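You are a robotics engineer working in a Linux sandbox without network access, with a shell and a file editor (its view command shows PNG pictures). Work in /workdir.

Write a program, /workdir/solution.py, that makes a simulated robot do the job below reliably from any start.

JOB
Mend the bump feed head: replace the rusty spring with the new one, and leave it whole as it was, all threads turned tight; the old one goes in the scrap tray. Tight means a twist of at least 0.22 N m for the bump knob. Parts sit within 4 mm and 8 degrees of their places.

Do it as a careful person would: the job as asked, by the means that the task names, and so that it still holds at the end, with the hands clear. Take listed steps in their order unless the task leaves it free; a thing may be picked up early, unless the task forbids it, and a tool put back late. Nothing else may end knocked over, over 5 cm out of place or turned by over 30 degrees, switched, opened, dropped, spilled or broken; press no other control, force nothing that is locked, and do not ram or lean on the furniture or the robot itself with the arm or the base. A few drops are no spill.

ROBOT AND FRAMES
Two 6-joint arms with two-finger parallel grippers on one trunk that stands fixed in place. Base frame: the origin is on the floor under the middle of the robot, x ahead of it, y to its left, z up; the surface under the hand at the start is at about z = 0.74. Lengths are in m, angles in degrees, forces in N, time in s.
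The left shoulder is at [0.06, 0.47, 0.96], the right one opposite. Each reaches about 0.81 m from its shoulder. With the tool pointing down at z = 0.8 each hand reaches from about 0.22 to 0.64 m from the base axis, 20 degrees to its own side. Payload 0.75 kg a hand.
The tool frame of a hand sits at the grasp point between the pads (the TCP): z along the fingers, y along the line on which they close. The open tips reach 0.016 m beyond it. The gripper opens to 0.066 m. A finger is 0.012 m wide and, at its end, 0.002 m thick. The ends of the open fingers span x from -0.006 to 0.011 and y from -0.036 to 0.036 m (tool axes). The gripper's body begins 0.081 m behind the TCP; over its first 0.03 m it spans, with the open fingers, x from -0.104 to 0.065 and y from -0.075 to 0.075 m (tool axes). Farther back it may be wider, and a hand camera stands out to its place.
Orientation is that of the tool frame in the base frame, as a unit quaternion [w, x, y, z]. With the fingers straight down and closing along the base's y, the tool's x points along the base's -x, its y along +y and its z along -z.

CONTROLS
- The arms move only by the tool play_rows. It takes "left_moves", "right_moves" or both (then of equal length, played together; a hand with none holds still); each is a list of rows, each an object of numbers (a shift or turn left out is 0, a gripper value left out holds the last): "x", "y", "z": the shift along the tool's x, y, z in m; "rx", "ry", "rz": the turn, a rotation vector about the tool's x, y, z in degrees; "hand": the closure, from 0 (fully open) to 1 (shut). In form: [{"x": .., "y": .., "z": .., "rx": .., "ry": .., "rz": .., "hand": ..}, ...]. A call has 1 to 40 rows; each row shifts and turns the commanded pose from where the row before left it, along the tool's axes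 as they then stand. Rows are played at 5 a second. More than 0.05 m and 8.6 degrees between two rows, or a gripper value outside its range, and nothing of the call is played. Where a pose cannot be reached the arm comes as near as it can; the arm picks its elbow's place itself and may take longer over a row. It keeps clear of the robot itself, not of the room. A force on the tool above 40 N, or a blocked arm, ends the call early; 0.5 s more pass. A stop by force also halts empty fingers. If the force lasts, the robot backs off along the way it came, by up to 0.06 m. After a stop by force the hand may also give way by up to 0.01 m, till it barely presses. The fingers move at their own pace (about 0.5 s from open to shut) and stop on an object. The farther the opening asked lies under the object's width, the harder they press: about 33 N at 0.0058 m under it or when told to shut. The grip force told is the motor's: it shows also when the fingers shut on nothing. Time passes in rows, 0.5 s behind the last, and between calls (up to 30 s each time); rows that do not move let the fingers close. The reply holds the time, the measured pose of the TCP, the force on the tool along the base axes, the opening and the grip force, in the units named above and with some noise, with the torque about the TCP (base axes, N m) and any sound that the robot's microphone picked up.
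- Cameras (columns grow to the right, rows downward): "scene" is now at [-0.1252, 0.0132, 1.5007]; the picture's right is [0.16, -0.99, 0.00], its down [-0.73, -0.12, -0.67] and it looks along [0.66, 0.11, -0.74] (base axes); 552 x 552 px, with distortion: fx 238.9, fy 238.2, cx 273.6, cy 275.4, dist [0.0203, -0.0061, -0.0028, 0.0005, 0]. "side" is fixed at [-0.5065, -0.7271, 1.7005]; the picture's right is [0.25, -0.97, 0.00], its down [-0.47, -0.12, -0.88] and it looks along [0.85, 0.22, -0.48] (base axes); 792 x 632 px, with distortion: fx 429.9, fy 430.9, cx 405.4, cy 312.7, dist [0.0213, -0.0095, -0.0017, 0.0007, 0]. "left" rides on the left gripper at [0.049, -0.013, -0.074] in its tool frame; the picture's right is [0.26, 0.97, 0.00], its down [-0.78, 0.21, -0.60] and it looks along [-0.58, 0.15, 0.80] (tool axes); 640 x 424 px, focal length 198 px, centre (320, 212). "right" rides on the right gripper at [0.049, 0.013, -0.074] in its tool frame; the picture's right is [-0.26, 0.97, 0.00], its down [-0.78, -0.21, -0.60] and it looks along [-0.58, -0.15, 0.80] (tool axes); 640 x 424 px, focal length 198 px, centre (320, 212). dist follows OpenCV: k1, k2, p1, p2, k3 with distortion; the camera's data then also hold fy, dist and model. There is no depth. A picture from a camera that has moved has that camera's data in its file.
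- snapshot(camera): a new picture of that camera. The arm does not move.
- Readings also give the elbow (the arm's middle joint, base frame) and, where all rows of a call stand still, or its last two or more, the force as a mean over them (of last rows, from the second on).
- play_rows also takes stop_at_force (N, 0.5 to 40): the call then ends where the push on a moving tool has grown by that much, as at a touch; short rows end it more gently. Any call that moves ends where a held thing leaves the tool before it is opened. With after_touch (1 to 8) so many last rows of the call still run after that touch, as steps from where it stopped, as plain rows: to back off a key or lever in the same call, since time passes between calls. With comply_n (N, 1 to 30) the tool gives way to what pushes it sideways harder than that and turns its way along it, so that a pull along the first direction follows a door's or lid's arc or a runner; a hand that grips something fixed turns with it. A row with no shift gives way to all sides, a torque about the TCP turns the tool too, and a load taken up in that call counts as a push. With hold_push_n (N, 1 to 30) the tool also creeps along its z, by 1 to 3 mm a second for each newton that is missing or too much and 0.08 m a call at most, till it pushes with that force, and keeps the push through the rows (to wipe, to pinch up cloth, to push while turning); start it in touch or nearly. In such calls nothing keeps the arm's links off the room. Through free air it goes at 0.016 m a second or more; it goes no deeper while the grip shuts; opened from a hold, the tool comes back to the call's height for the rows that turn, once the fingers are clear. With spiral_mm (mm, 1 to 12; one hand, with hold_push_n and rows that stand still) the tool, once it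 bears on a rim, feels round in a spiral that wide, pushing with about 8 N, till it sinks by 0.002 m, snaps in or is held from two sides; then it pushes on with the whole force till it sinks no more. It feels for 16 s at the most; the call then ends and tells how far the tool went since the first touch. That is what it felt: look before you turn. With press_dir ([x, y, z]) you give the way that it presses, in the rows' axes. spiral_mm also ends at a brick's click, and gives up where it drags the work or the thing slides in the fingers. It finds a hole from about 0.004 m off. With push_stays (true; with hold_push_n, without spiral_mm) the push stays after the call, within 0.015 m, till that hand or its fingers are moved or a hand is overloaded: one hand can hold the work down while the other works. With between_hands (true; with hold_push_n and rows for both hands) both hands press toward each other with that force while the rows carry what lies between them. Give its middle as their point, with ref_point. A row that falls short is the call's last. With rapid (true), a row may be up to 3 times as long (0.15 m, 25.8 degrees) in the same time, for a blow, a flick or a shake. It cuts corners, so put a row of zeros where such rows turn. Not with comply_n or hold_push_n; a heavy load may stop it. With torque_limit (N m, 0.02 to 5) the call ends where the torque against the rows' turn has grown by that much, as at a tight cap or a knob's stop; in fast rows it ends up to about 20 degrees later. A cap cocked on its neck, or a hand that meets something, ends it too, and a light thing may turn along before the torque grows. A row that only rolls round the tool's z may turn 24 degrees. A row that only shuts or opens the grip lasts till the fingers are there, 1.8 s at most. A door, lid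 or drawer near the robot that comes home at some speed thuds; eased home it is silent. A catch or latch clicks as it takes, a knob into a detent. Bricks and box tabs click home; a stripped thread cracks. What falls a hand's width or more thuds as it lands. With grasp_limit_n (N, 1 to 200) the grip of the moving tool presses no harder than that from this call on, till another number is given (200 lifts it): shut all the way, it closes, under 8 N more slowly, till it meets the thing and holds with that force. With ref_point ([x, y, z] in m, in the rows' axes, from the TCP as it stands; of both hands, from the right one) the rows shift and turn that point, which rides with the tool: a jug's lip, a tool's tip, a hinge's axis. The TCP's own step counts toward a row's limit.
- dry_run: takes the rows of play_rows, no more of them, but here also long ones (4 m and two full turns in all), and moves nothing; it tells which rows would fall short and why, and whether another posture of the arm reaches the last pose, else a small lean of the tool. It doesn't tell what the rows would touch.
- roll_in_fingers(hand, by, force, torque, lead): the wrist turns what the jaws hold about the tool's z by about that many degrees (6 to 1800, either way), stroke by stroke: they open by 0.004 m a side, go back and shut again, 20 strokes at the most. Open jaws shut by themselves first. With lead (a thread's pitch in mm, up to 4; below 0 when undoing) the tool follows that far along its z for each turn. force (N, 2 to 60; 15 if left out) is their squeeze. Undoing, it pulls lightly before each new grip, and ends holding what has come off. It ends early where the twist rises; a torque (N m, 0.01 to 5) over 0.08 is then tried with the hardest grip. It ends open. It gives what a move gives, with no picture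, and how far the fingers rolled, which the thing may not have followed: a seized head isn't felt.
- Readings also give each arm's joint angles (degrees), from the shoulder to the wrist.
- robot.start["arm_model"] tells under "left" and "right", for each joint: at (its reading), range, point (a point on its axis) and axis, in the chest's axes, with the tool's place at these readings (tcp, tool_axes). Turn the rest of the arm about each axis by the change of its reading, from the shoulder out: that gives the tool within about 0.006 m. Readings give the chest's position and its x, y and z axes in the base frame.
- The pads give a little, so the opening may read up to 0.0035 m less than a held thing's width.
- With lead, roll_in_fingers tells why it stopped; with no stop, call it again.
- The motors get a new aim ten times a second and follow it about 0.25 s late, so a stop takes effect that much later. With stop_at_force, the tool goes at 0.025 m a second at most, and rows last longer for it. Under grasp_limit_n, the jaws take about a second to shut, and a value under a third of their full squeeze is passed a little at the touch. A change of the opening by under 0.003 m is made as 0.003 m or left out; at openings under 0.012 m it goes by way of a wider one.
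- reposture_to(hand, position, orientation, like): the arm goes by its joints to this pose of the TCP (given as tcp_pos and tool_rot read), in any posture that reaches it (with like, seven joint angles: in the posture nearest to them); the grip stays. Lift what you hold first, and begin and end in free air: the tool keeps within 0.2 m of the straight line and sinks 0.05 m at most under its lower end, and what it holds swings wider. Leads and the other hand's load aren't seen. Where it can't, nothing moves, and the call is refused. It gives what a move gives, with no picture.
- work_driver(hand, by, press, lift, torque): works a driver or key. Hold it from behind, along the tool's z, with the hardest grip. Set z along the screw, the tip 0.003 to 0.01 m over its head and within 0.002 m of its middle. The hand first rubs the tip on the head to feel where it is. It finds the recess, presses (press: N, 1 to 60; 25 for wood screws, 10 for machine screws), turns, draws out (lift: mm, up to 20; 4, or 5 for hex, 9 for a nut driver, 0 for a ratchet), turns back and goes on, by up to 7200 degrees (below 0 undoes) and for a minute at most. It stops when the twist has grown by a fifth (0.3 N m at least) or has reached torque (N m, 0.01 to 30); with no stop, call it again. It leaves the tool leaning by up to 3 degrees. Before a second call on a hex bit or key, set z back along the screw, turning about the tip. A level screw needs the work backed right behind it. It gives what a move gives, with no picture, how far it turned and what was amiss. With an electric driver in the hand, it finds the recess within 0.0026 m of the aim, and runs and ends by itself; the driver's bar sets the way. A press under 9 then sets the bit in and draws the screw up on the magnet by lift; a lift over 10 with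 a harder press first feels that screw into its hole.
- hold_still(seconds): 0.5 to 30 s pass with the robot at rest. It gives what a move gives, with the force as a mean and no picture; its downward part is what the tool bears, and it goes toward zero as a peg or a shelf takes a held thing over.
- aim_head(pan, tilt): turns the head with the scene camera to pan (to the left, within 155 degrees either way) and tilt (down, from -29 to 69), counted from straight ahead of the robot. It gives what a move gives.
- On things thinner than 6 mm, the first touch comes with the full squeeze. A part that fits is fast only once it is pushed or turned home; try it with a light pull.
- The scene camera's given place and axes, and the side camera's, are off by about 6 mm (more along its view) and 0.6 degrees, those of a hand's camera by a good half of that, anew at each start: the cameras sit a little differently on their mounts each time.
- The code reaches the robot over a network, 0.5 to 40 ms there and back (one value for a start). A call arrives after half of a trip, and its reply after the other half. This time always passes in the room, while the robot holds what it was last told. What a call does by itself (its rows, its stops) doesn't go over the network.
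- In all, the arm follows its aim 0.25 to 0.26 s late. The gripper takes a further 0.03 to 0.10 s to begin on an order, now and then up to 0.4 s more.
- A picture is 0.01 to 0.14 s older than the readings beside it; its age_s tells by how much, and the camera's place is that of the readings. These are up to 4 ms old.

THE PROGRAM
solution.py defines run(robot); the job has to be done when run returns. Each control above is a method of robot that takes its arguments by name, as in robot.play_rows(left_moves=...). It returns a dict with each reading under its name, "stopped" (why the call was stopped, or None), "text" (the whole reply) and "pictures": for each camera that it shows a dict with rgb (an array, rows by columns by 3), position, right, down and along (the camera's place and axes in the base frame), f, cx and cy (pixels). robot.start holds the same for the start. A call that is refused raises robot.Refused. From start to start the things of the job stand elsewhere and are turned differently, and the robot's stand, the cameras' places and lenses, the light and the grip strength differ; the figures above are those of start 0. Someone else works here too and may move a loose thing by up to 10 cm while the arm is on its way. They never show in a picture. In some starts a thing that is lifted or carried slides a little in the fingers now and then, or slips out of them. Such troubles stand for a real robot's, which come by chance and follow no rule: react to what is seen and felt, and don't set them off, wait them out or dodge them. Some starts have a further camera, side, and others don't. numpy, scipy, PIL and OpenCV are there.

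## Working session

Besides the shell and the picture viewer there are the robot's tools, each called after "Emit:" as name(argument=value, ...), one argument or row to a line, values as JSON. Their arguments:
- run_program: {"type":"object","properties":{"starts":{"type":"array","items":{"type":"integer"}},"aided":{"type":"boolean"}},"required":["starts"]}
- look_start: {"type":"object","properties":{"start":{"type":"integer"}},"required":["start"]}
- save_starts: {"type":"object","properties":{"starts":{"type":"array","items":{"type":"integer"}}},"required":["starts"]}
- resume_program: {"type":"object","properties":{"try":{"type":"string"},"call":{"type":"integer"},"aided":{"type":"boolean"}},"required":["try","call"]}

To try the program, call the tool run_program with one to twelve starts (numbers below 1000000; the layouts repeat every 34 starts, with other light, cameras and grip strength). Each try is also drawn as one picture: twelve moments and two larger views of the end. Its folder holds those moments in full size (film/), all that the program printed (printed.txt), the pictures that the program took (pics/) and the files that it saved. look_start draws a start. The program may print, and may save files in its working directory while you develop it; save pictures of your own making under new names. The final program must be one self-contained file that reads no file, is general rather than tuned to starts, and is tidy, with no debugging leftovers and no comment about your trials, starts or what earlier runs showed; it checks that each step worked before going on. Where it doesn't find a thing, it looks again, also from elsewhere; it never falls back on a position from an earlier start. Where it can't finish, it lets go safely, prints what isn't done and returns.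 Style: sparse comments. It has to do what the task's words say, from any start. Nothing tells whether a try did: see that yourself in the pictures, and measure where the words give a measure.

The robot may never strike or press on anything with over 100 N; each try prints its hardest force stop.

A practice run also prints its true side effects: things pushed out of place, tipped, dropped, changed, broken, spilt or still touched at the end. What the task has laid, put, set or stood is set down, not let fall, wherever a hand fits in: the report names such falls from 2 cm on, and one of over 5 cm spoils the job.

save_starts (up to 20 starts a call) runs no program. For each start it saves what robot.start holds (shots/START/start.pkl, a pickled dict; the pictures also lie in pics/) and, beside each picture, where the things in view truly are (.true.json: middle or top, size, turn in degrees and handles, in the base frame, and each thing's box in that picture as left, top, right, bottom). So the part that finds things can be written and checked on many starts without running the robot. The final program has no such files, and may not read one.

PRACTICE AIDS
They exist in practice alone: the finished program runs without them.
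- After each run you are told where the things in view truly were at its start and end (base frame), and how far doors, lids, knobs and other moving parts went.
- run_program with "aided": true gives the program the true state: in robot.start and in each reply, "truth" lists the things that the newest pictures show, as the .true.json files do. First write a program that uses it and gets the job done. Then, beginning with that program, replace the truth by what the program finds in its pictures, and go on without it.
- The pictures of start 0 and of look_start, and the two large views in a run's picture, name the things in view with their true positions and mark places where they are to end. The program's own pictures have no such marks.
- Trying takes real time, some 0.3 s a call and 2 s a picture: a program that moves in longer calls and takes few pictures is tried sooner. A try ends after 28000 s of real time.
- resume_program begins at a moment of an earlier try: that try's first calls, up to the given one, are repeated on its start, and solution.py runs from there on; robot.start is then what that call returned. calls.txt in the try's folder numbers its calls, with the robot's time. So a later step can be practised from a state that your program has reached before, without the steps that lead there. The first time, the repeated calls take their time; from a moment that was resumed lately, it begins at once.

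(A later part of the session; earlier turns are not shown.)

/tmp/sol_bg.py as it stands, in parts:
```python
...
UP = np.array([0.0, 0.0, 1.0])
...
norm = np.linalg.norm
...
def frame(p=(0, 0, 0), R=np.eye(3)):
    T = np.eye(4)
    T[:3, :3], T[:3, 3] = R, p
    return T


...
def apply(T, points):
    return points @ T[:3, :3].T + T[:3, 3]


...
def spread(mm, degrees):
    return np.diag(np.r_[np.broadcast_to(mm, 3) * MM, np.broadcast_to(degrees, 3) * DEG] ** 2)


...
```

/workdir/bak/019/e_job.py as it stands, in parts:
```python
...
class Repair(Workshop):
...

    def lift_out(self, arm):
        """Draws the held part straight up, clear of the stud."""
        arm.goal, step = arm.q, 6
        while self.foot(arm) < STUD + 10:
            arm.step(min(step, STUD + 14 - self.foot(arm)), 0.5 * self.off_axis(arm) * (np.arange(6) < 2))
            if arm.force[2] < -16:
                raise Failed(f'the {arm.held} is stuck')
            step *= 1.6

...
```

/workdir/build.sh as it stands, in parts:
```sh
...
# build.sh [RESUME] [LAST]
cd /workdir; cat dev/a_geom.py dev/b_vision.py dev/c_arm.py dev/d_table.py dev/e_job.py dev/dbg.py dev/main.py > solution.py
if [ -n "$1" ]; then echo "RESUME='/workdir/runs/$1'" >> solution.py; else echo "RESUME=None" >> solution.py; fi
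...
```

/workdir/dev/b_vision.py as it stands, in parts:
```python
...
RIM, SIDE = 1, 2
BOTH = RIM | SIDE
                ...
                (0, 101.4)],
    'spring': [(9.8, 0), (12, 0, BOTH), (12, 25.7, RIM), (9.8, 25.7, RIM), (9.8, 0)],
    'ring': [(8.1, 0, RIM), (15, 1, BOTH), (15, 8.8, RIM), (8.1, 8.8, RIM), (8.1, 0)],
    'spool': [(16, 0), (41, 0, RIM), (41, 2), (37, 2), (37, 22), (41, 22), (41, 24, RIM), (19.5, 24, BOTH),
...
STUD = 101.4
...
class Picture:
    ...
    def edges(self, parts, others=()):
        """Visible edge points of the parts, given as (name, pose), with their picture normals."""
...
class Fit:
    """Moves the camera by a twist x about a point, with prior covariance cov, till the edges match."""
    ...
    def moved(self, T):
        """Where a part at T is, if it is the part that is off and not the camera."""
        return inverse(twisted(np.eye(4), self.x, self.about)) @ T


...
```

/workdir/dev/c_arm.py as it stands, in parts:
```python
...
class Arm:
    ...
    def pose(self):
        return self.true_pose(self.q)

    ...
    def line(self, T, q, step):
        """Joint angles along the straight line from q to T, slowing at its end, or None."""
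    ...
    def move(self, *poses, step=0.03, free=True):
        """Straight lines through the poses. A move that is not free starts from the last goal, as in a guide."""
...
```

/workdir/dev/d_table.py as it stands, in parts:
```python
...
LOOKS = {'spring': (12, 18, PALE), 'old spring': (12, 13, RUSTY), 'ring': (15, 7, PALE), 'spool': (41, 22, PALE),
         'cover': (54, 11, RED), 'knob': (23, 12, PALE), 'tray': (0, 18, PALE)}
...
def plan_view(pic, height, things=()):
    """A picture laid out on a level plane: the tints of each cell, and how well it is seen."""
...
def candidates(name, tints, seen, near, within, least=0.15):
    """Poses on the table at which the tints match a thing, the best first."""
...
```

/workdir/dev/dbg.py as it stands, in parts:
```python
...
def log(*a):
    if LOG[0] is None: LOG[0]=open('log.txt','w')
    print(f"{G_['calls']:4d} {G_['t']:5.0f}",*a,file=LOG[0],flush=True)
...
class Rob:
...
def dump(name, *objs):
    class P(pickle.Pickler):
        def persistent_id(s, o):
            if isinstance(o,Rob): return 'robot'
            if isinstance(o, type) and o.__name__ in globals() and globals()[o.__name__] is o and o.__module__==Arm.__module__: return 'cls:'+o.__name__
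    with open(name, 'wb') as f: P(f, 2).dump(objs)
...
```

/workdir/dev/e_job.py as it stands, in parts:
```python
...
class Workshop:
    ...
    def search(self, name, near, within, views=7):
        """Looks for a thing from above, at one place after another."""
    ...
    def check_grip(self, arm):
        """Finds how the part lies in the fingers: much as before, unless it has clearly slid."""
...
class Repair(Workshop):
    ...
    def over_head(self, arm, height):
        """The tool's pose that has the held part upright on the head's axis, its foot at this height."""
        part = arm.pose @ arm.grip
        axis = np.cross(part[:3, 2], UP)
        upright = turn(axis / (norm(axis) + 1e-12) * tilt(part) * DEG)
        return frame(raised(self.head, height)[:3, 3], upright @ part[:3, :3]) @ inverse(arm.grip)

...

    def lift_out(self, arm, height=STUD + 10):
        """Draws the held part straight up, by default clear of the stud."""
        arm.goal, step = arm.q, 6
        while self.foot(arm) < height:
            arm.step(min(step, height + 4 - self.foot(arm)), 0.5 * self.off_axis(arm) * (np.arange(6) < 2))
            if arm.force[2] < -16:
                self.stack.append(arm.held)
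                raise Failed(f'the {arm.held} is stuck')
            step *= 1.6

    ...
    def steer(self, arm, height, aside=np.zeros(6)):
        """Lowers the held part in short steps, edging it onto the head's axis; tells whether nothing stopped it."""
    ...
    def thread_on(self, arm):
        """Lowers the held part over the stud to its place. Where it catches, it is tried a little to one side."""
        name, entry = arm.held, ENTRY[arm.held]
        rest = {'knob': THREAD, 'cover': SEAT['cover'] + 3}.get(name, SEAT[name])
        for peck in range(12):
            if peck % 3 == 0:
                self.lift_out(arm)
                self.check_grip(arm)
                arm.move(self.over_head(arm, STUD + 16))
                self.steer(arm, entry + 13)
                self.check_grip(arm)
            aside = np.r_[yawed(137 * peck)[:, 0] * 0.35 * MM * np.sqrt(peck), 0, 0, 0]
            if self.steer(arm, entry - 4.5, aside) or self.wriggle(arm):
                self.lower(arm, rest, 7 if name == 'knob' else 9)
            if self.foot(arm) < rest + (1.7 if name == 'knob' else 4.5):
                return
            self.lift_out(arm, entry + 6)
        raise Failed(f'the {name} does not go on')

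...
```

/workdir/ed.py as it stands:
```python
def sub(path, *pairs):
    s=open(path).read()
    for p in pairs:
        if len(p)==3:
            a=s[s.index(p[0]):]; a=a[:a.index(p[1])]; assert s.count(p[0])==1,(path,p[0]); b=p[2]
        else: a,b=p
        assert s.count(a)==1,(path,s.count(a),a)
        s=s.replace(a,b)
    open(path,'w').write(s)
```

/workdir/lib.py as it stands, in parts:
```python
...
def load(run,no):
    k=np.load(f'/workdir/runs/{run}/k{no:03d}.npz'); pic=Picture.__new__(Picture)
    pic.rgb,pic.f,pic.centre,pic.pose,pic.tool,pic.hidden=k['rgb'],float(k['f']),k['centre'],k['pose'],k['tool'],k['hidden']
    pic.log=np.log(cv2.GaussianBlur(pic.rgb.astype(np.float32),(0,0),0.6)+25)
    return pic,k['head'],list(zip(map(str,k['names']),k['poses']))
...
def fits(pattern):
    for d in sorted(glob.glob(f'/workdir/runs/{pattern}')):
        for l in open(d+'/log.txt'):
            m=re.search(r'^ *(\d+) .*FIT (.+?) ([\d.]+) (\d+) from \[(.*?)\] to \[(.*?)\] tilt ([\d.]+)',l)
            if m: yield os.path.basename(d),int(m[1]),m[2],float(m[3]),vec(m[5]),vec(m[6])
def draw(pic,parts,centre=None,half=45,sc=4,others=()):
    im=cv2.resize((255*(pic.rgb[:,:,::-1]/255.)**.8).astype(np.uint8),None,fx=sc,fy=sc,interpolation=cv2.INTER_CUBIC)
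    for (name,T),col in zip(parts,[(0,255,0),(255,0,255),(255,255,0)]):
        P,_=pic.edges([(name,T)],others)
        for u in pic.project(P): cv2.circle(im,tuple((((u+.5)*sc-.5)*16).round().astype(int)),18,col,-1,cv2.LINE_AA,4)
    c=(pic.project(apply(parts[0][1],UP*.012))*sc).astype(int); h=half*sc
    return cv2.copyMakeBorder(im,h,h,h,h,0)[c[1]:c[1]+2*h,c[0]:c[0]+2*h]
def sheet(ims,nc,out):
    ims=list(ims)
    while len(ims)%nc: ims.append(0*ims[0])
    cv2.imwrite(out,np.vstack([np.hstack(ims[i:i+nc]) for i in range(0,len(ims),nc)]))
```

```bash
cd /workdir && python3 - <<'E'
from ed import sub
sub('dev/b_vision.py',
 ("[(9.8, 0), (12, 0, BOTH), (12, 25.7, RIM), (9.8, 25.7, RIM), (9.8, 0)]","[(9.8, 0), (11.7, 0, BOTH), (11.7, 25.8, RIM), (9.8, 25.8, RIM), (9.8, 0)]"),
 ("[(8.1, 0, RIM), (15, 1, BOTH), (15, 8.8, RIM),","[(8.1, 0, RIM), (15.1, 0, BOTH), (15.1, 8.8, RIM),"))
sub('dev/e_job.py',
 ("        for peck in range(12):","            aside = np.r_",'''        for peck in range(10):
            self.lift_out(arm)
            self.check_grip(arm)
            arm.move(self.over_head(arm, STUD + 16))
            self.steer(arm, entry + 13)
            self.check_grip(arm)
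'''),
 ("            self.lift_out(arm, entry + 6)\n",""),
 ('''    def lift_out(self, arm, height=STUD + 10):
        """Draws the held part straight up, by default clear of the stud."""
        arm.goal, step = arm.q, 6''','''    def lift_out(self, arm):
        """Draws the held part straight up till it is clear of the stud."""
        arm.goal, step, height = arm.q, 6, STUD + 10'''))
E
for s in 63 62; do grep -B4 -A2 "Fz20\|F \[.* 20\]" runs/023_start$s/log.txt | grep -v TRUTH | head -16 | cut -c1-170; done;  awk '$1>=152 && $1<=166' runs/023_start62/log.txt | cut -c1-170; awk '/===== 11/,/===== 12/' runs/023_start62/log.txt | grep -v "TRUTH\|LOOK" | tail -16 | cut -c1-210
```

```text
  65   119    l bears.step 3 p [-95.8 104.4  24. ] e [-0.6  2.7 -0.4] F [-1  1  3] Tz -0.03 gap 44.6 foot 5.6  
  66   120    l bears.step 1 p [-96.  104.4  20.9] e [-0.8  2.6 -0.8] F [-1  2  3] Tz 0.01 gap 44.6 foot 2.5  
  67   121    l bears.step 1 p [-95.8 104.3  19.9] e [-0.5  2.6  0.2] F [-1  2  7] Tz 0.03 gap 44.6 foot 1.6  
  68   121    l bears.step 1 p [-95.7 104.3  19.8] e [-0.4  2.6  2.1] F [-4  4 20] Tz 0.03 gap 44.6 foot 1.4  
  69   123    l release.set_gap 2 p [-95.3 103.4  18.6] e [ 0.3 -0.8 -0.2] F [-2  1 -2] Tz -0.01 gap 63.5   
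  70   124    l set_down.release 5 p [-92.4 101.6  64.9] e [ 2.9 -1.8  1.3] F [ 0  1 -5] Tz 0.04 gap 63.5   
--
 108   170    l bears.step 1 p [-95.1 223.3  49.3] e [ 0.3  0.6 -0.9] F [1 1 3] Tz -0.01 gap 37.1 foot 3.1  
 109   171    l bears.step 1 p [-95.  223.2  47.2] e [ 0.4  0.5 -1. ] F [0 1 5] Tz -0.01 gap 37.1 foot 1.0  
 110   172    l bears.step 1 p [-94.8 223.1  47.1] e [0.7 0.4 0.9] F [-4  3 20] Tz 0.1 gap 37.1 foot 0.9  
 111   173    l release.set_gap 2 p [-94.8 223.3  46.3] e [-0.   0.2 -0.6] F [-2  1  0] Tz 0.1 gap 57.1   
 112   175    l set_down.release 5 p [-92.2 222.8  92.6] e [ 2.6 -0.5  1.3] F [ 0  2 -5] Tz -0.05 gap 57.1   
 300   396    l bears.step 1 p [ 1.9 -2.9 88.3] e [ 0.5 -2.1  5.7] F [ 3 -1  9] Tz -0.01 gap 51.2 foot 57.1  
 301   397    l bears.step 1 p [ 2.1 -3.2 88.2] e [ 0.6 -2.3  9.3] F [ 1  1 12] Tz 0.01 gap 51.2 foot 57.0  
 302   397    l press_home.step 1 p [ 2.1 -3.3 88. ] e [ 0.7 -2.5 11.7] F [ 0  0 14] Tz -0.02 gap 51.2 foot 56.8  
 303   398    l press_home.step 1 p [ 2.2 -3.3 87.8] e [ 0.7 -2.4 14.1] F [ 2 -1 17] Tz 0.0 gap 51.2 foot 56.7  
 304   399    l press_home.step 1 p [ 2.3 -3.3 87.8] e [ 0.8 -2.4 16.6] F [ 0  1 20] Tz 0.04 gap 51.2 foot 56.6  
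 305   400    l press_home.step 1 p [ 2.2 -3.3 87.4] e [ 0.8 -2.5 18.8] F [-1  2 22] Tz 0.03 gap 51.2 foot 56.2  
 306   400    l press_home.step 1 p [ 2.2 -3.4 87.3] e [ 0.7 -2.6 21.3] F [-8 10 24] Tz 0.03 gap 51.2 foot 56.2  
 152   230    l set_down.release 6 p [ -97.9 -135.8   67.6] e [ 0.1  0.1 -5.3] F [ 2 -3 -4] Tz 0.05 gap 41.8   
 153   230  LOOK l True 0.76 90 [ 0.2  0.1  1.   0.  -0.2 -0. ]
 153   230  CAND old spring [('[ -99.1 -133.5]', 0, 0.73)]
 153   230  FIT old spring 0.7 104 from [ -99.1 -133.5    0. ] to [ -98.6 -132.2   -0.1] tilt 0.4
 153   230  FIT old spring 0.7 104 from [ -98.5 -133.5    0. ] to [ -98.6 -132.2   -0.1] tilt 0.4
 153   230 ===== 6 scrapping the old spring
 154   235    l park.go 18 p [-143.7  329.   267.9] e [-2.6 -1.  -2.1] F [ 5 -3  2] Tz 0.06 gap 41.8   
 155   237    r travel.go 9 p [  14.2 -258.   202.6] e [-5.   2.4  2.6] F [-8 -6 -2] Tz -0.11 gap 66.0   
 156   237  LOOK r False 0.9 46 [ 4.3  0.5 -0.2 -0.4 -0.5 -0.2]
 156   237  CAND tray [('[  24.9 -247.5]', 90, 0.98)]
 157   242       TRUTH rusty spring [0.293, -0.01, 0.753] yaw -136.0 tilt 0 [0.74, 0.766]
 157   242    r travel.go 12 p [ -97.4 -130.2   73.4] e [0.7 1.1 1.5] F [1 0 4] Tz -0.08 gap 66.0   
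 158   242       TRUTH rusty spring [0.285, 0.004, 0.753] yaw -136.0 tilt 0 [0.74, 0.766]
 158   242  LOOK r True 0.81 483 [ 1.  -2.9  0.2 -0.3 -0.5 -0.1]
 158   242  CAND old spring [('[-125.1  -95.5]', 0, 0.77)]
 158   242  FIT old spring 0.81 54 from [-125.1  -95.5    0. ] to [-126.8  -90.4    0.7] tilt 0.3
 158   242  FIT old spring 0.02 104 from [ -98.6 -132.2   -0.1] to [ -94.9 -132.3    0. ] tilt 0.0
 159   245    r travel.go 12 p [-126.   -89.5   72.2] e [ 0.3 -0.  -0.5] F [1 0 3] Tz 0.01 gap 66.0   
 160   245  LOOK r True 0.83 362 [-0.6 -0.4 -0.3  0.1  0.  -0. ]
 160   245  CAND old spring [('[-131.1  -79.5]', 0, 0.76)]
 160   245  FIT old spring 0.77 105 from [-131.1  -79.5    0. ] to [-132.3  -81.7   -0.2] tilt 0.3
 160   245  FIT old spring 0.47 105 from [-126.8  -90.4    0.7] to [-130.4  -79.7    0. ] tilt 0.3
 161   247    r take.set_gap 2 p [-125.8  -90.3   71.2] e [ 0.9 -0.6 -0.7] F [-1 -4  1] Tz 0.09 gap 41.8   
 162   248    r scrap.take 4 p [-131.2  -79.9   51. ] e [0.7 0.9 0.1] F [ -4 -10   1] Tz 0.06 gap 41.8   
 163   248  LOOK r True 0.81 177 [-0.7 -0.9 -0.3  0.1  0.1 -0. ]
 163   248  CAND old spring [('[-131.1  -81.5]', 0, 0.75)]
 163   248  FIT old spring 0.71 104 from [-131.1  -81.5    0. ] to [-132.7  -82.2   -0.4] tilt 0.3
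 163   248  FIT old spring 0.71 104 from [-132.3  -81.7   -0.2] to [-132.7  -82.2   -0.5] tilt 0.3
 164   250    r take.grasp 5 p [-132.8  -80.6   26.3] e [-0.6  0.7 -0.2] F [0 1 3] Tz 0.06 gap 41.8   
 165   251       TRUTH rusty spring [0.283, 0.004, 0.753] yaw -135.0 tilt 0 [0.74, 0.766]
 165   251    r close_on.set_gap 2 p [-133.1  -81.3   26.5] e [-0.2 -0.7  0.2] F [-4 -9  1] Tz 0.1 gap 22.9   
 166   254       TRUTH rusty spring [0.433, -0.167, 0.869] yaw -161.0 tilt 1 [0.855, 0.882]
 166   254    r travel.go 13 p [  25.6 -245.8  142.2] e [ 0.1  1.3 -1.2] F [-4 -4  0] Tz 0.02 gap 22.9 foot 115.2  
 364   507    l screw_on.spin 14 p [  0.8  -1.9 109.3] e [ 1.1 -1.   1. ] F [ 1 -2  1] Tz 0.09 gap 45.0 foot 91.3  
 365   508    l regrip.set_gap 2 p [  2.3  -3.2 109.3] e [ 1.6 -1.3 -0. ] F [ 6 -5  0] Tz -0.11 gap 65.7   
 366   511    l regrip.spin 14 p [  1.3  -1.2 109.3] e [ 0.4  0.  -0. ] F [-2  2 -1] Tz -0.09 gap 65.7   
 367   514    l close_on.set_gap 2 p [ -0.3  -4.1 109.4] e [-1.6 -2.9  0.1] F [-4  4  0] Tz -0.09 gap 44.0   
 368   518    l screw_on.spin 14 p [ -0.2  -0.9 108. ] e [0. 0. 0.] F [2 0 0] Tz -0.37 gap 45.9 foot 89.7 stopped in row 12 (left hand): the torque grew by the amount asked; the commanded pose is now the measur
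 369   519    l regrip.set_gap 2 p [ -0.3  -0.8 108.3] e [-0.1  0.1  0.2] F [ 3 -3  0] Tz -0.02 gap 66.0   
 370   520    l regrip.spin 3 p [  0.4  -0.2 108.3] e [-0.2 -0.1  0.3] F [ 0  1 -1] Tz -0.12 gap 66.0   
 371   522    l close_on.set_gap 2 p [ -0.   -0.7 108.2] e [-0.4 -0.5 -0.2] F [ 2 -2  0] Tz -0.31 gap 43.4   
 372   523    l tighten.spin 1 p [ -0.   -0.7 108.2] e [-0.4 -0.4 -0.2] F [-1  2  1] Tz 0.07 gap 43.4 foot 90.2  
 373   523    l tighten.spin 1 p [ -0.   -0.7 108.2] e [-0.4 -0.4 -0.1] F [-3  2  0] Tz 0.47 gap 43.4 foot 90.3  
 374   524    l tighten.spin 1 p [  0.1  -0.8 108.2] e [-0.3 -0.5 -0.2] F [ 5 -8  0] Tz 0.93 gap 43.4 foot 90.2  
 375   525    l release.set_gap 2 p [ -0.4  -0.7 108.3] e [-0.5  0.1  0.1] F [ 1 -1 -2] Tz -0.11 gap 64.5   
 376   527    l put_on.release 6 p [ -0.6  -0.  154.3] e [-0.2  0.6  1. ] F [ 0  0 -5] Tz -0.1 gap 64.5   
 377   528    l put_on.spin 1 p [ -0.3  -0.  154.7] e [0.2 0.7 1.4] F [-1  0 -5] Tz 0.12 gap 64.5   
 378   528  FIT knob 0.85 84 from [ 0.  0. 89.] to [ 0.5 -0.1 88.1] tilt 0.4
 378   528 ===== 12 checking the scrap tray
```

```bash
cd /workdir && cat > t10.py <<'E'
import re,glob,sys,numpy as np,collections
TN={'spring':'new spring','old spring':'rusty spring','ring':'thrust ring','spool':'wound spool','cover':'head cover','knob':'bump knob'}
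def vec(s): return np.array([float(x) for x in s.replace(',',' ').split()])
T=collections.defaultdict(list); F=collections.defaultdict(list); C=collections.defaultdict(list); L=[]
for d in sorted(sum((glob.glob(f'runs/{r}_start*') for r in sys.argv[1:]),[])):
    truth={}; head=None; best={}; step=0; cand=None
    for l in open(d+'/log.txt'):
        m=re.search(r'TRUTH (.+?) \[(.*?)\]',l)
        if m:
            truth[m[1]]=vec(m[2])
            if m[1]=='head cover' and head is None: head=vec(m[2])[:2]
        m=re.search(r'===== (\d+)',l)
        if m: step=int(m[1]); cand=None
        m=re.search(r'^ *(\d+) .*LOOK . (\w+) (\S+) (\d+)',l)
        if m:
            cand=None
            if int(m[4])>150: L.append((float(m[3]),d[5:],int(m[1])))
        m=re.search(r'^ *(\d+) .*CAND (.+?) \[',l)
        if m and m[2] in TN and TN[m[2]] in truth:
            cand=m[2]; tr=(truth[TN[cand]][:2]-head)*1e3
            s=[float(b) for a,b in re.findall(r"\('\[(.*?)\]', \d+, ([\d.]+)\)",l) if np.linalg.norm(vec(a)-tr)<14]
            C[cand].append((max(s,default=0),d[5:],int(m[1])))
        m=re.search(r'^ *(\d+) .*FIT (.+?) ([\d.]+) (\d+) from \[(.*?)\] to \[(.*?)\]',l)
        if m and m[2]==cand and step>0:
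            e=np.linalg.norm(vec(m[6])[:2]-(truth[TN[cand]][:2]-head)*1e3); k=(cand,int(m[1]))
            if e<14: best[k]=max(best.get(k,0),float(m[3]))
            elif e>25: F[cand].append((float(m[3]),d[5:],int(m[1])))
    for (n,no),q in best.items(): T[n].append((q,d[5:],no))
for n in TN:
    print(n,len(T[n]),'true',sorted(T[n])[:4],'\n   false',len(F[n]),sorted(F[n])[::-1][:4],'\n   cand',sorted(C[n])[:4])
print('locate',len(L),sorted(L)[:14])
E
python3 t10.py 020 021 023
```

```text
spring 207 true [(0.44, '021_start55', 158), (0.46, '021_start55', 161), (0.47, '023_start57', 178), (0.49, '023_start57', 181)] 
   false 184 [(0.73, '021_start48', 159), (0.71, '021_start48', 159), (0.64, '021_start48', 162), (0.57, '021_start48', 162)] 
   cand [(0, '020_start36', 18), (0, '020_start37', 156), (0, '021_start48', 18), (0, '021_start48', 159)]
old spring 508 true [(0.51, '021_start46', 896), (0.52, '021_start46', 753), (0.55, '021_start46', 704), (0.55, '023_start46', 153)] 
   false 138 [(0.38, '023_start57', 174), (0.34, '023_start64', 373), (0.34, '021_start45', 889), (0.33, '023_start62', 177)] 
   cand [(0, '020_start34', 367), (0, '020_start35', 154), (0, '020_start35', 342), (0, '020_start35', 345)]
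ring 101 true [(0.66, '020_start35', 192), (0.66, '023_start51', 235), (0.66, '023_start58', 217), (0.67, '020_start35', 189)] 
   false 71 [(0.31, '023_start45', 213), (0.31, '023_start45', 132), (0.3, '021_start56', 195), (0.29, '023_start45', 213)] 
   cand [(0, '020_start36', 209), (0, '020_start40', 133), (0, '020_start40', 189), (0, '020_start40', 192)]
spool 111 true [(0.59, '020_start34', 118), (0.6, '023_start58', 244), (0.62, '020_start34', 222), (0.62, '020_start43', 116)] 
   false 261 [(0.17, '023_start62', 246), (0.17, '023_start45', 114), (0.17, '021_start48', 248), (0.16, '023_start62', 243)] 
   cand [(0, '023_start60', 111), (0.76, '023_start59', 229), (0.78, '023_start59', 119), (0.79, '023_start63', 241)]
cover 103 true [(0.64, '023_start58', 98), (0.67, '020_start40', 251), (0.67, '023_start57', 320), (0.67, '023_start58', 274)] 
   false 131 [(0.17, '023_start62', 275), (0.16, '023_start62', 278), (0.16, '021_start45', 250), (0.15, '023_start46', 297)] 
   cand [(0, '020_start20', 0), (0, '020_start20', 0), (0, '020_start20', 3), (0, '020_start34', 0)]
knob 106 true [(0.74, '023_start59', 300), (0.75, '021_start45', 283), (0.76, '020_start38', 291), (0.76, '020_start38', 294)] 
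   false 9 [(0.24, '020_start43', 348), (0.21, '020_start43', 348), (0.18, '020_start43', 395), (0.18, '020_start43', 380)] 
   cand [(0, '020_start39', 341), (0, '020_start39', 356), (0, '020_start39', 371), (0, '020_start39', 384)]
locate 1552 [(0.47, '020_start43', 397), (0.47, '020_start43', 427), (0.48, '020_start43', 412), (0.49, '020_start43', 350), (0.49, '020_start43', 367), (0.49, '020_start43', 442), (0.5, '020_start43', 382), (0.52, '020_start36', 160), (0.53, '020_start34', 110), (0.54, '020_start39', 358), (0.54, '023_start55', 110), (0.54, '023_start57', 301), (0.55, '020_start34', 229), (0.55, '023_start62', 217)]
```

```bash
cd /workdir && cat > t11.py <<'E'
import re,glob,sys,numpy as np,collections
def vec(s): return np.array([float(x) for x in s.replace(',',' ').split()])
C=collections.defaultdict(list)
for d in sorted(sum((glob.glob(f'runs/{r}_start*') for r in sys.argv[1:]),[])):
    cand=None; rec={}
    for l in open(d+'/log.txt'):
        m=re.search(r'^ *(\d+) .*CAND (.+?) \[',l)
        if m: cand=(m[2],int(m[1])); rec[cand]=[[(vec(a),float(b)) for a,b in re.findall(r"\('\[(.*?)\]', \d+, ([\d.]+)\)",l)],0,None]
        m=re.search(r'^ *(\d+) .*FIT (.+?) ([\d.]+) (\d+) from \[(.*?)\] to \[(.*?)\]',l)
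        if m and (m[2],int(m[1]))==cand and float(m[3])>rec[cand][1]: rec[cand][1:]=float(m[3]),vec(m[6])[:2]
    for (n,no),(cs,q,p) in rec.items():
        if q>.42 and no<420: C[n].append((max([s for c,s in cs if np.linalg.norm(c-p)<12],default=0),d[5:],no))
for n,v in C.items(): print(n,len(v),np.percentile([x[0] for x in v],[5,25,50]),sorted(v)[:12],'\n')
E
python3 t11.py 020 021 023
```

```text
spring 199 [0.459 0.59  0.64 ] [(0.29, '020_start37', 158), (0.33, '020_start37', 156), (0.34, '020_start41', 177), (0.34, '021_start55', 178), (0.35, '020_start41', 174), (0.36, '020_start35', 159), (0.4, '021_start55', 175), (0.41, '020_start36', 177), (0.42, '021_start43', 157), (0.45, '023_start55', 200), (0.46, '020_start36', 20), (0.47, '020_start35', 156)] 

knob 106 [0.7325 0.7925 0.82  ] [(0.66, '023_start59', 300), (0.68, '023_start63', 308), (0.72, '020_start39', 290), (0.73, '023_start59', 297), (0.73, '023_start63', 71), (0.73, '023_start63', 311), (0.74, '020_start40', 285), (0.74, '020_start40', 288), (0.74, '021_start52', 315), (0.76, '020_start39', 72), (0.76, '020_start39', 287), (0.76, '023_start55', 334)] 

cover 106 [0.8225 0.83   0.84  ] [(0.81, '021_start55', 274), (0.82, '021_start47', 271), (0.82, '021_start47', 274), (0.82, '021_start55', 271), (0.82, '023_start46', 297), (0.82, '023_start55', 293), (0.83, '020_start35', 251), (0.83, '020_start35', 254), (0.83, '020_start36', 273), (0.83, '020_start37', 272), (0.83, '020_start37', 275), (0.83, '020_start38', 257)] 

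spool 111 [0.85 0.92 0.95] [(0.76, '023_start59', 229), (0.78, '023_start59', 119), (0.79, '023_start63', 241), (0.81, '023_start59', 226), (0.84, '023_start63', 238), (0.85, '021_start52', 240), (0.85, '023_start45', 242), (0.86, '023_start45', 247), (0.88, '021_start52', 245), (0.88, '023_start45', 244), (0.89, '020_start44', 220), (0.89, '021_start45', 218)] 

ring 108 [0.567 0.68  0.73 ] [(0.42, '021_start47', 209), (0.47, '023_start61', 215), (0.51, '023_start55', 231), (0.55, '023_start62', 217), (0.56, '020_start44', 192), (0.56, '023_start46', 234), (0.58, '021_start53', 189), (0.58, '023_start45', 216), (0.59, '021_start49', 209), (0.59, '023_start45', 132), (0.6, '021_start46', 214), (0.62, '020_start40', 192)] 

old spring 188 [0.6635 0.73   0.76  ] [(0.56, '021_start52', 376), (0.6, '020_start41', 154), (0.62, '021_start52', 156), (0.64, '023_start62', 177), (0.65, '023_start60', 173), (0.65, '023_start60', 381), (0.66, '020_start20', 371), (0.66, '023_start60', 175), (0.66, '023_start62', 175), (0.66, '023_start62', 381), (0.67, '020_start37', 383), (0.68, '021_start49', 391)] 
```

```bash
cd /workdir && cat > t12.py <<'E'
from lib import *
best={}
for run,no,name,q,a,b in fits('02[013]_start*'):
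    if name=='spring' and b[2]<6 and 18<no<400 and q>best.get((run,no),(0,))[0] and os.path.exists(f'runs/{run}/k{no:03d}.npz'): best[run,no]=(q,b)
ims=[]
for (run,no),(q,b) in sorted(best.items(),key=lambda i:i[1][0])[:12]:
    pic,H,th=load(run,no); print(run,no,q)
    ims.append(draw(pic,[('spring',frame(H[:3,3]+b*1e-3))],half=36,sc=4))
sheet(ims,4,'v/m.png')
E
python3 t12.py
```

```text
021_start55 158 0.44
021_start55 161 0.46
023_start57 178 0.47
023_start57 181 0.49
020_start36 20 0.5
020_start43 156 0.5
023_start58 186 0.52
021_start55 178 0.53
023_start62 181 0.53
023_start62 184 0.53
020_start36 177 0.54
020_start40 158 0.54
```

View /workdir/v/m.png

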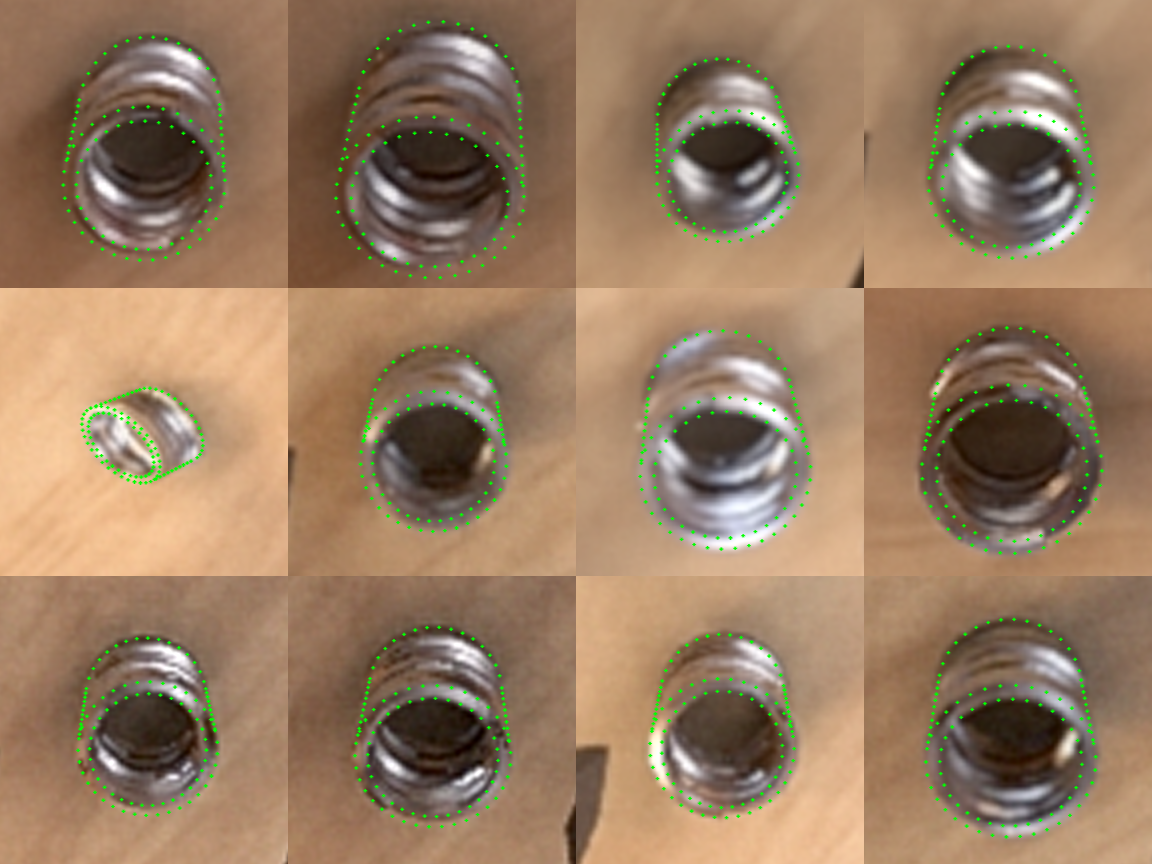

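```bash
cd /workdir && cat > t13.py <<'E'
from lib import *
import pickle,random
random.seed(int(sys.argv[1])); out=[]; t0=time.time()
files=[f for f in glob.glob('runs/023_start*/k*.npz')+glob.glob('runs/021_start*/k*.npz')+glob.glob('runs/020_start*/k*.npz') if 18<int(f[-7:-4])<360]
random.shuffle(files)
for f in files:
    if time.time()-t0>280: break
    run,no=f.split('/')[1],int(f[-7:-4]); pic,H,th=load(run,no)
    for name in ('spring','ring','old spring','knob'):
        D=dict(th); true=D.get(name); others=[t for t in th if t[0]!=name and not(name=='old spring' and t[0]=='tray')]
        if true is not None and true[2,3]>.75: others=th; true=None
        for T,s in candidates(name,*plan_view(pic,LOOKS[name][1],others),pic.pose[:3,3],.6):
            mid=apply(T,UP*.01); dist=norm(mid-pic.pose[:3,3]); reach=min(20,int(np.ceil(.01*pic.f/dist)))
            F=Fit(pic,lambda:pic.edges([(name,T)],[t for t in others if t[0]!='tray']),mid,spread([4,4,1.5],.7),reach); P=F.moved(T)
            e=99 if true is None else norm(P[:2,3]-true[:2,3])*1e3
            out.append((name,run,no,float(s),F.quality*min(1,F.count/35),e,dist,P[:3,3]))
pickle.dump(out,open(f'v/tf{sys.argv[1]}.pkl','wb'))
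E
export OMP_NUM_THREADS=1; (python3 t13.py 1 & python3 t13.py 2; wait); cat > t14.py <<'E'
import pickle,numpy as np,cv2
o=pickle.load(open('v/tf1.pkl','rb'))+pickle.load(open('v/tf2.pkl','rb')); ims=[]
for n in ('spring','ring','old spring','knob'):
    im=np.full((500,500,3),255,np.uint8)
    for v in np.arange(0,1,.1): cv2.line(im,(int(v*500),0),(int(v*500),500),(220,)*3); cv2.line(im,(0,int(v*500)),(500,int(v*500)),(220,)*3)
    for name,run,no,s,q,e,d,p in o:
        if name==n and not 8<e<25: cv2.circle(im,(int(s*500),int(500-q*500)),2,((0,150,0) if d<.33 else (200,150,0)) if e<8 else (0,0,255) if d<.33 else (200,0,255),-1)
    cv2.putText(im,n+' x tint y quality',(5,15),0,.5,0); ims.append(im)
    print(n,[(r,no,round(s,2),round(q,2),round(d,2),(p*1e3).round().tolist()) for name,r,no,s,q,e,d,p in sorted(o,key=lambda x:-x[4]-.3*x[3]) if name==n and e>25][:7])
cv2.imwrite('v/m.png',np.vstack([np.hstack(ims[:2]),np.hstack(ims[2:])]))
E
python3 t14.py
```

```text
Traceback (most recent call last):
  File "/workdir/t13.py", line 8, in <module>
    run,no=f.split('/')[1],int(f[-7:-4]); pic,H,th=load(run,no)
                                                   ~~~~^^^^^^^^
  File "/workdir/lib.py", line 5, in load
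    k=np.load(f'/workdir/runs/{run}/k{no:03d}.npz'); pic=Picture.__new__(Picture)
FileNotFoundError: [Errno 2] No such file or directory: '/workdir/runs/021_start55/k034.npz'
Traceback (most recent call last):
  File "/workdir/t13.py", line 8, in <module>
    run,no=f.split('/')[1],int(f[-7:-4]); pic,H,th=load(run,no)
                                                   ~~~~^^^^^^^^
  File "/workdir/lib.py", line 5, in load
    k=np.load(f'/workdir/runs/{run}/k{no:03d}.npz'); pic=Picture.__new__(Picture)
FileNotFoundError: [Errno 2] No such file or directory: '/workdir/runs/021_start55/k023.npz'
Traceback (most recent call last):
  File "/workdir/t14.py", line 2, in <module>
    o=pickle.load(open('v/tf1.pkl','rb'))+pickle.load(open('v/tf2.pkl','rb')); ims=[]
                  ~~~~^^^^^^^^^^^^^^^^^^
FileNotFoundError: [Errno 2] No such file or directory: 'v/tf1.pkl'
```

View /workdir/v/m.png

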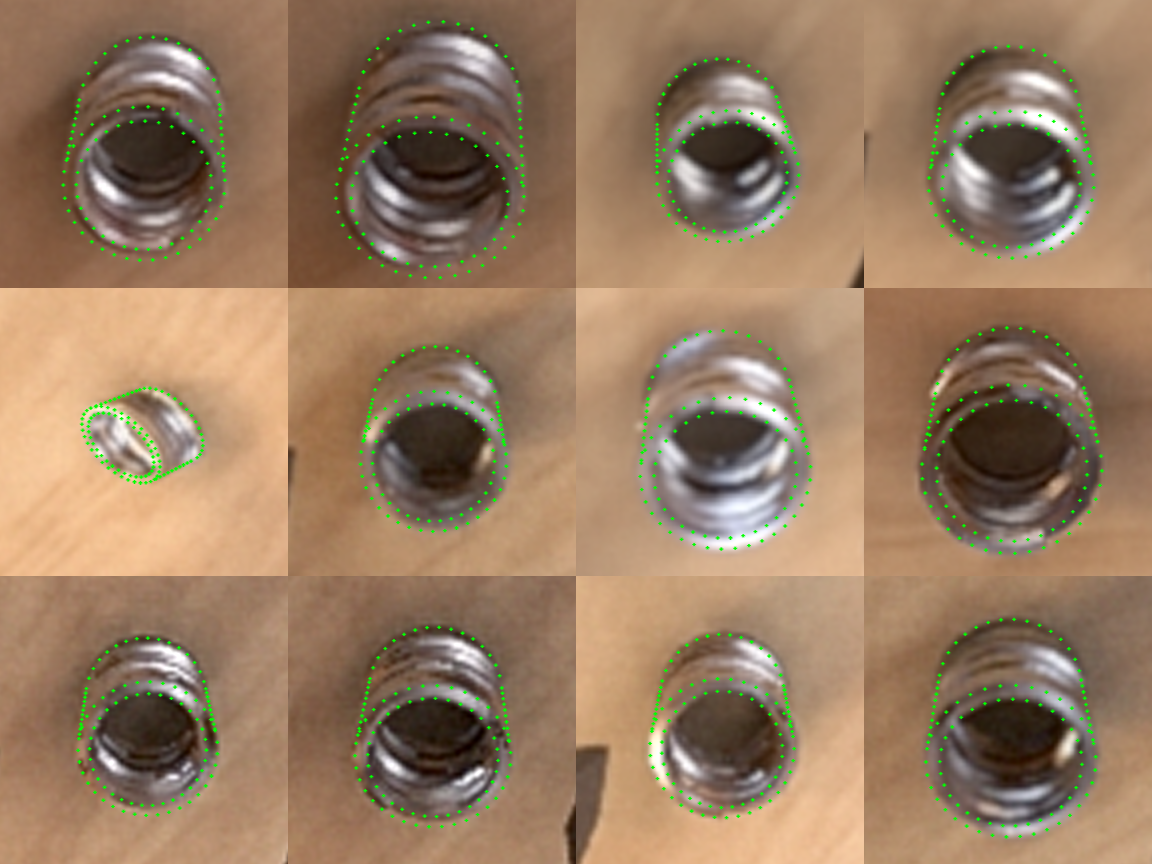

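```bash
cd /workdir && ls dev && wc -l dev/* && cat build.sh
```

```text
a_geom.py
b_vision.py
c_arm.py
d_table.py
dbg.py
e_job.py
main.py
x_body.py
x_body2.py
   92 dev/a_geom.py
  214 dev/b_vision.py
  281 dev/c_arm.py
  179 dev/d_table.py
   86 dev/dbg.py
  633 dev/e_job.py
   23 dev/main.py
   38 dev/x_body.py
   15 dev/x_body2.py
 1561 total
#!/bin/bash
# build.sh [RESUME] [LAST]
cd /workdir; cat dev/a_geom.py dev/b_vision.py dev/c_arm.py dev/d_table.py dev/e_job.py dev/dbg.py dev/main.py > solution.py
if [ -n "$1" ]; then echo "RESUME='/workdir/runs/$1'" >> solution.py; else echo "RESUME=None" >> solution.py; fi
echo "LAST=${2:-None}" >> solution.py; python3 -m py_compile solution.py
```

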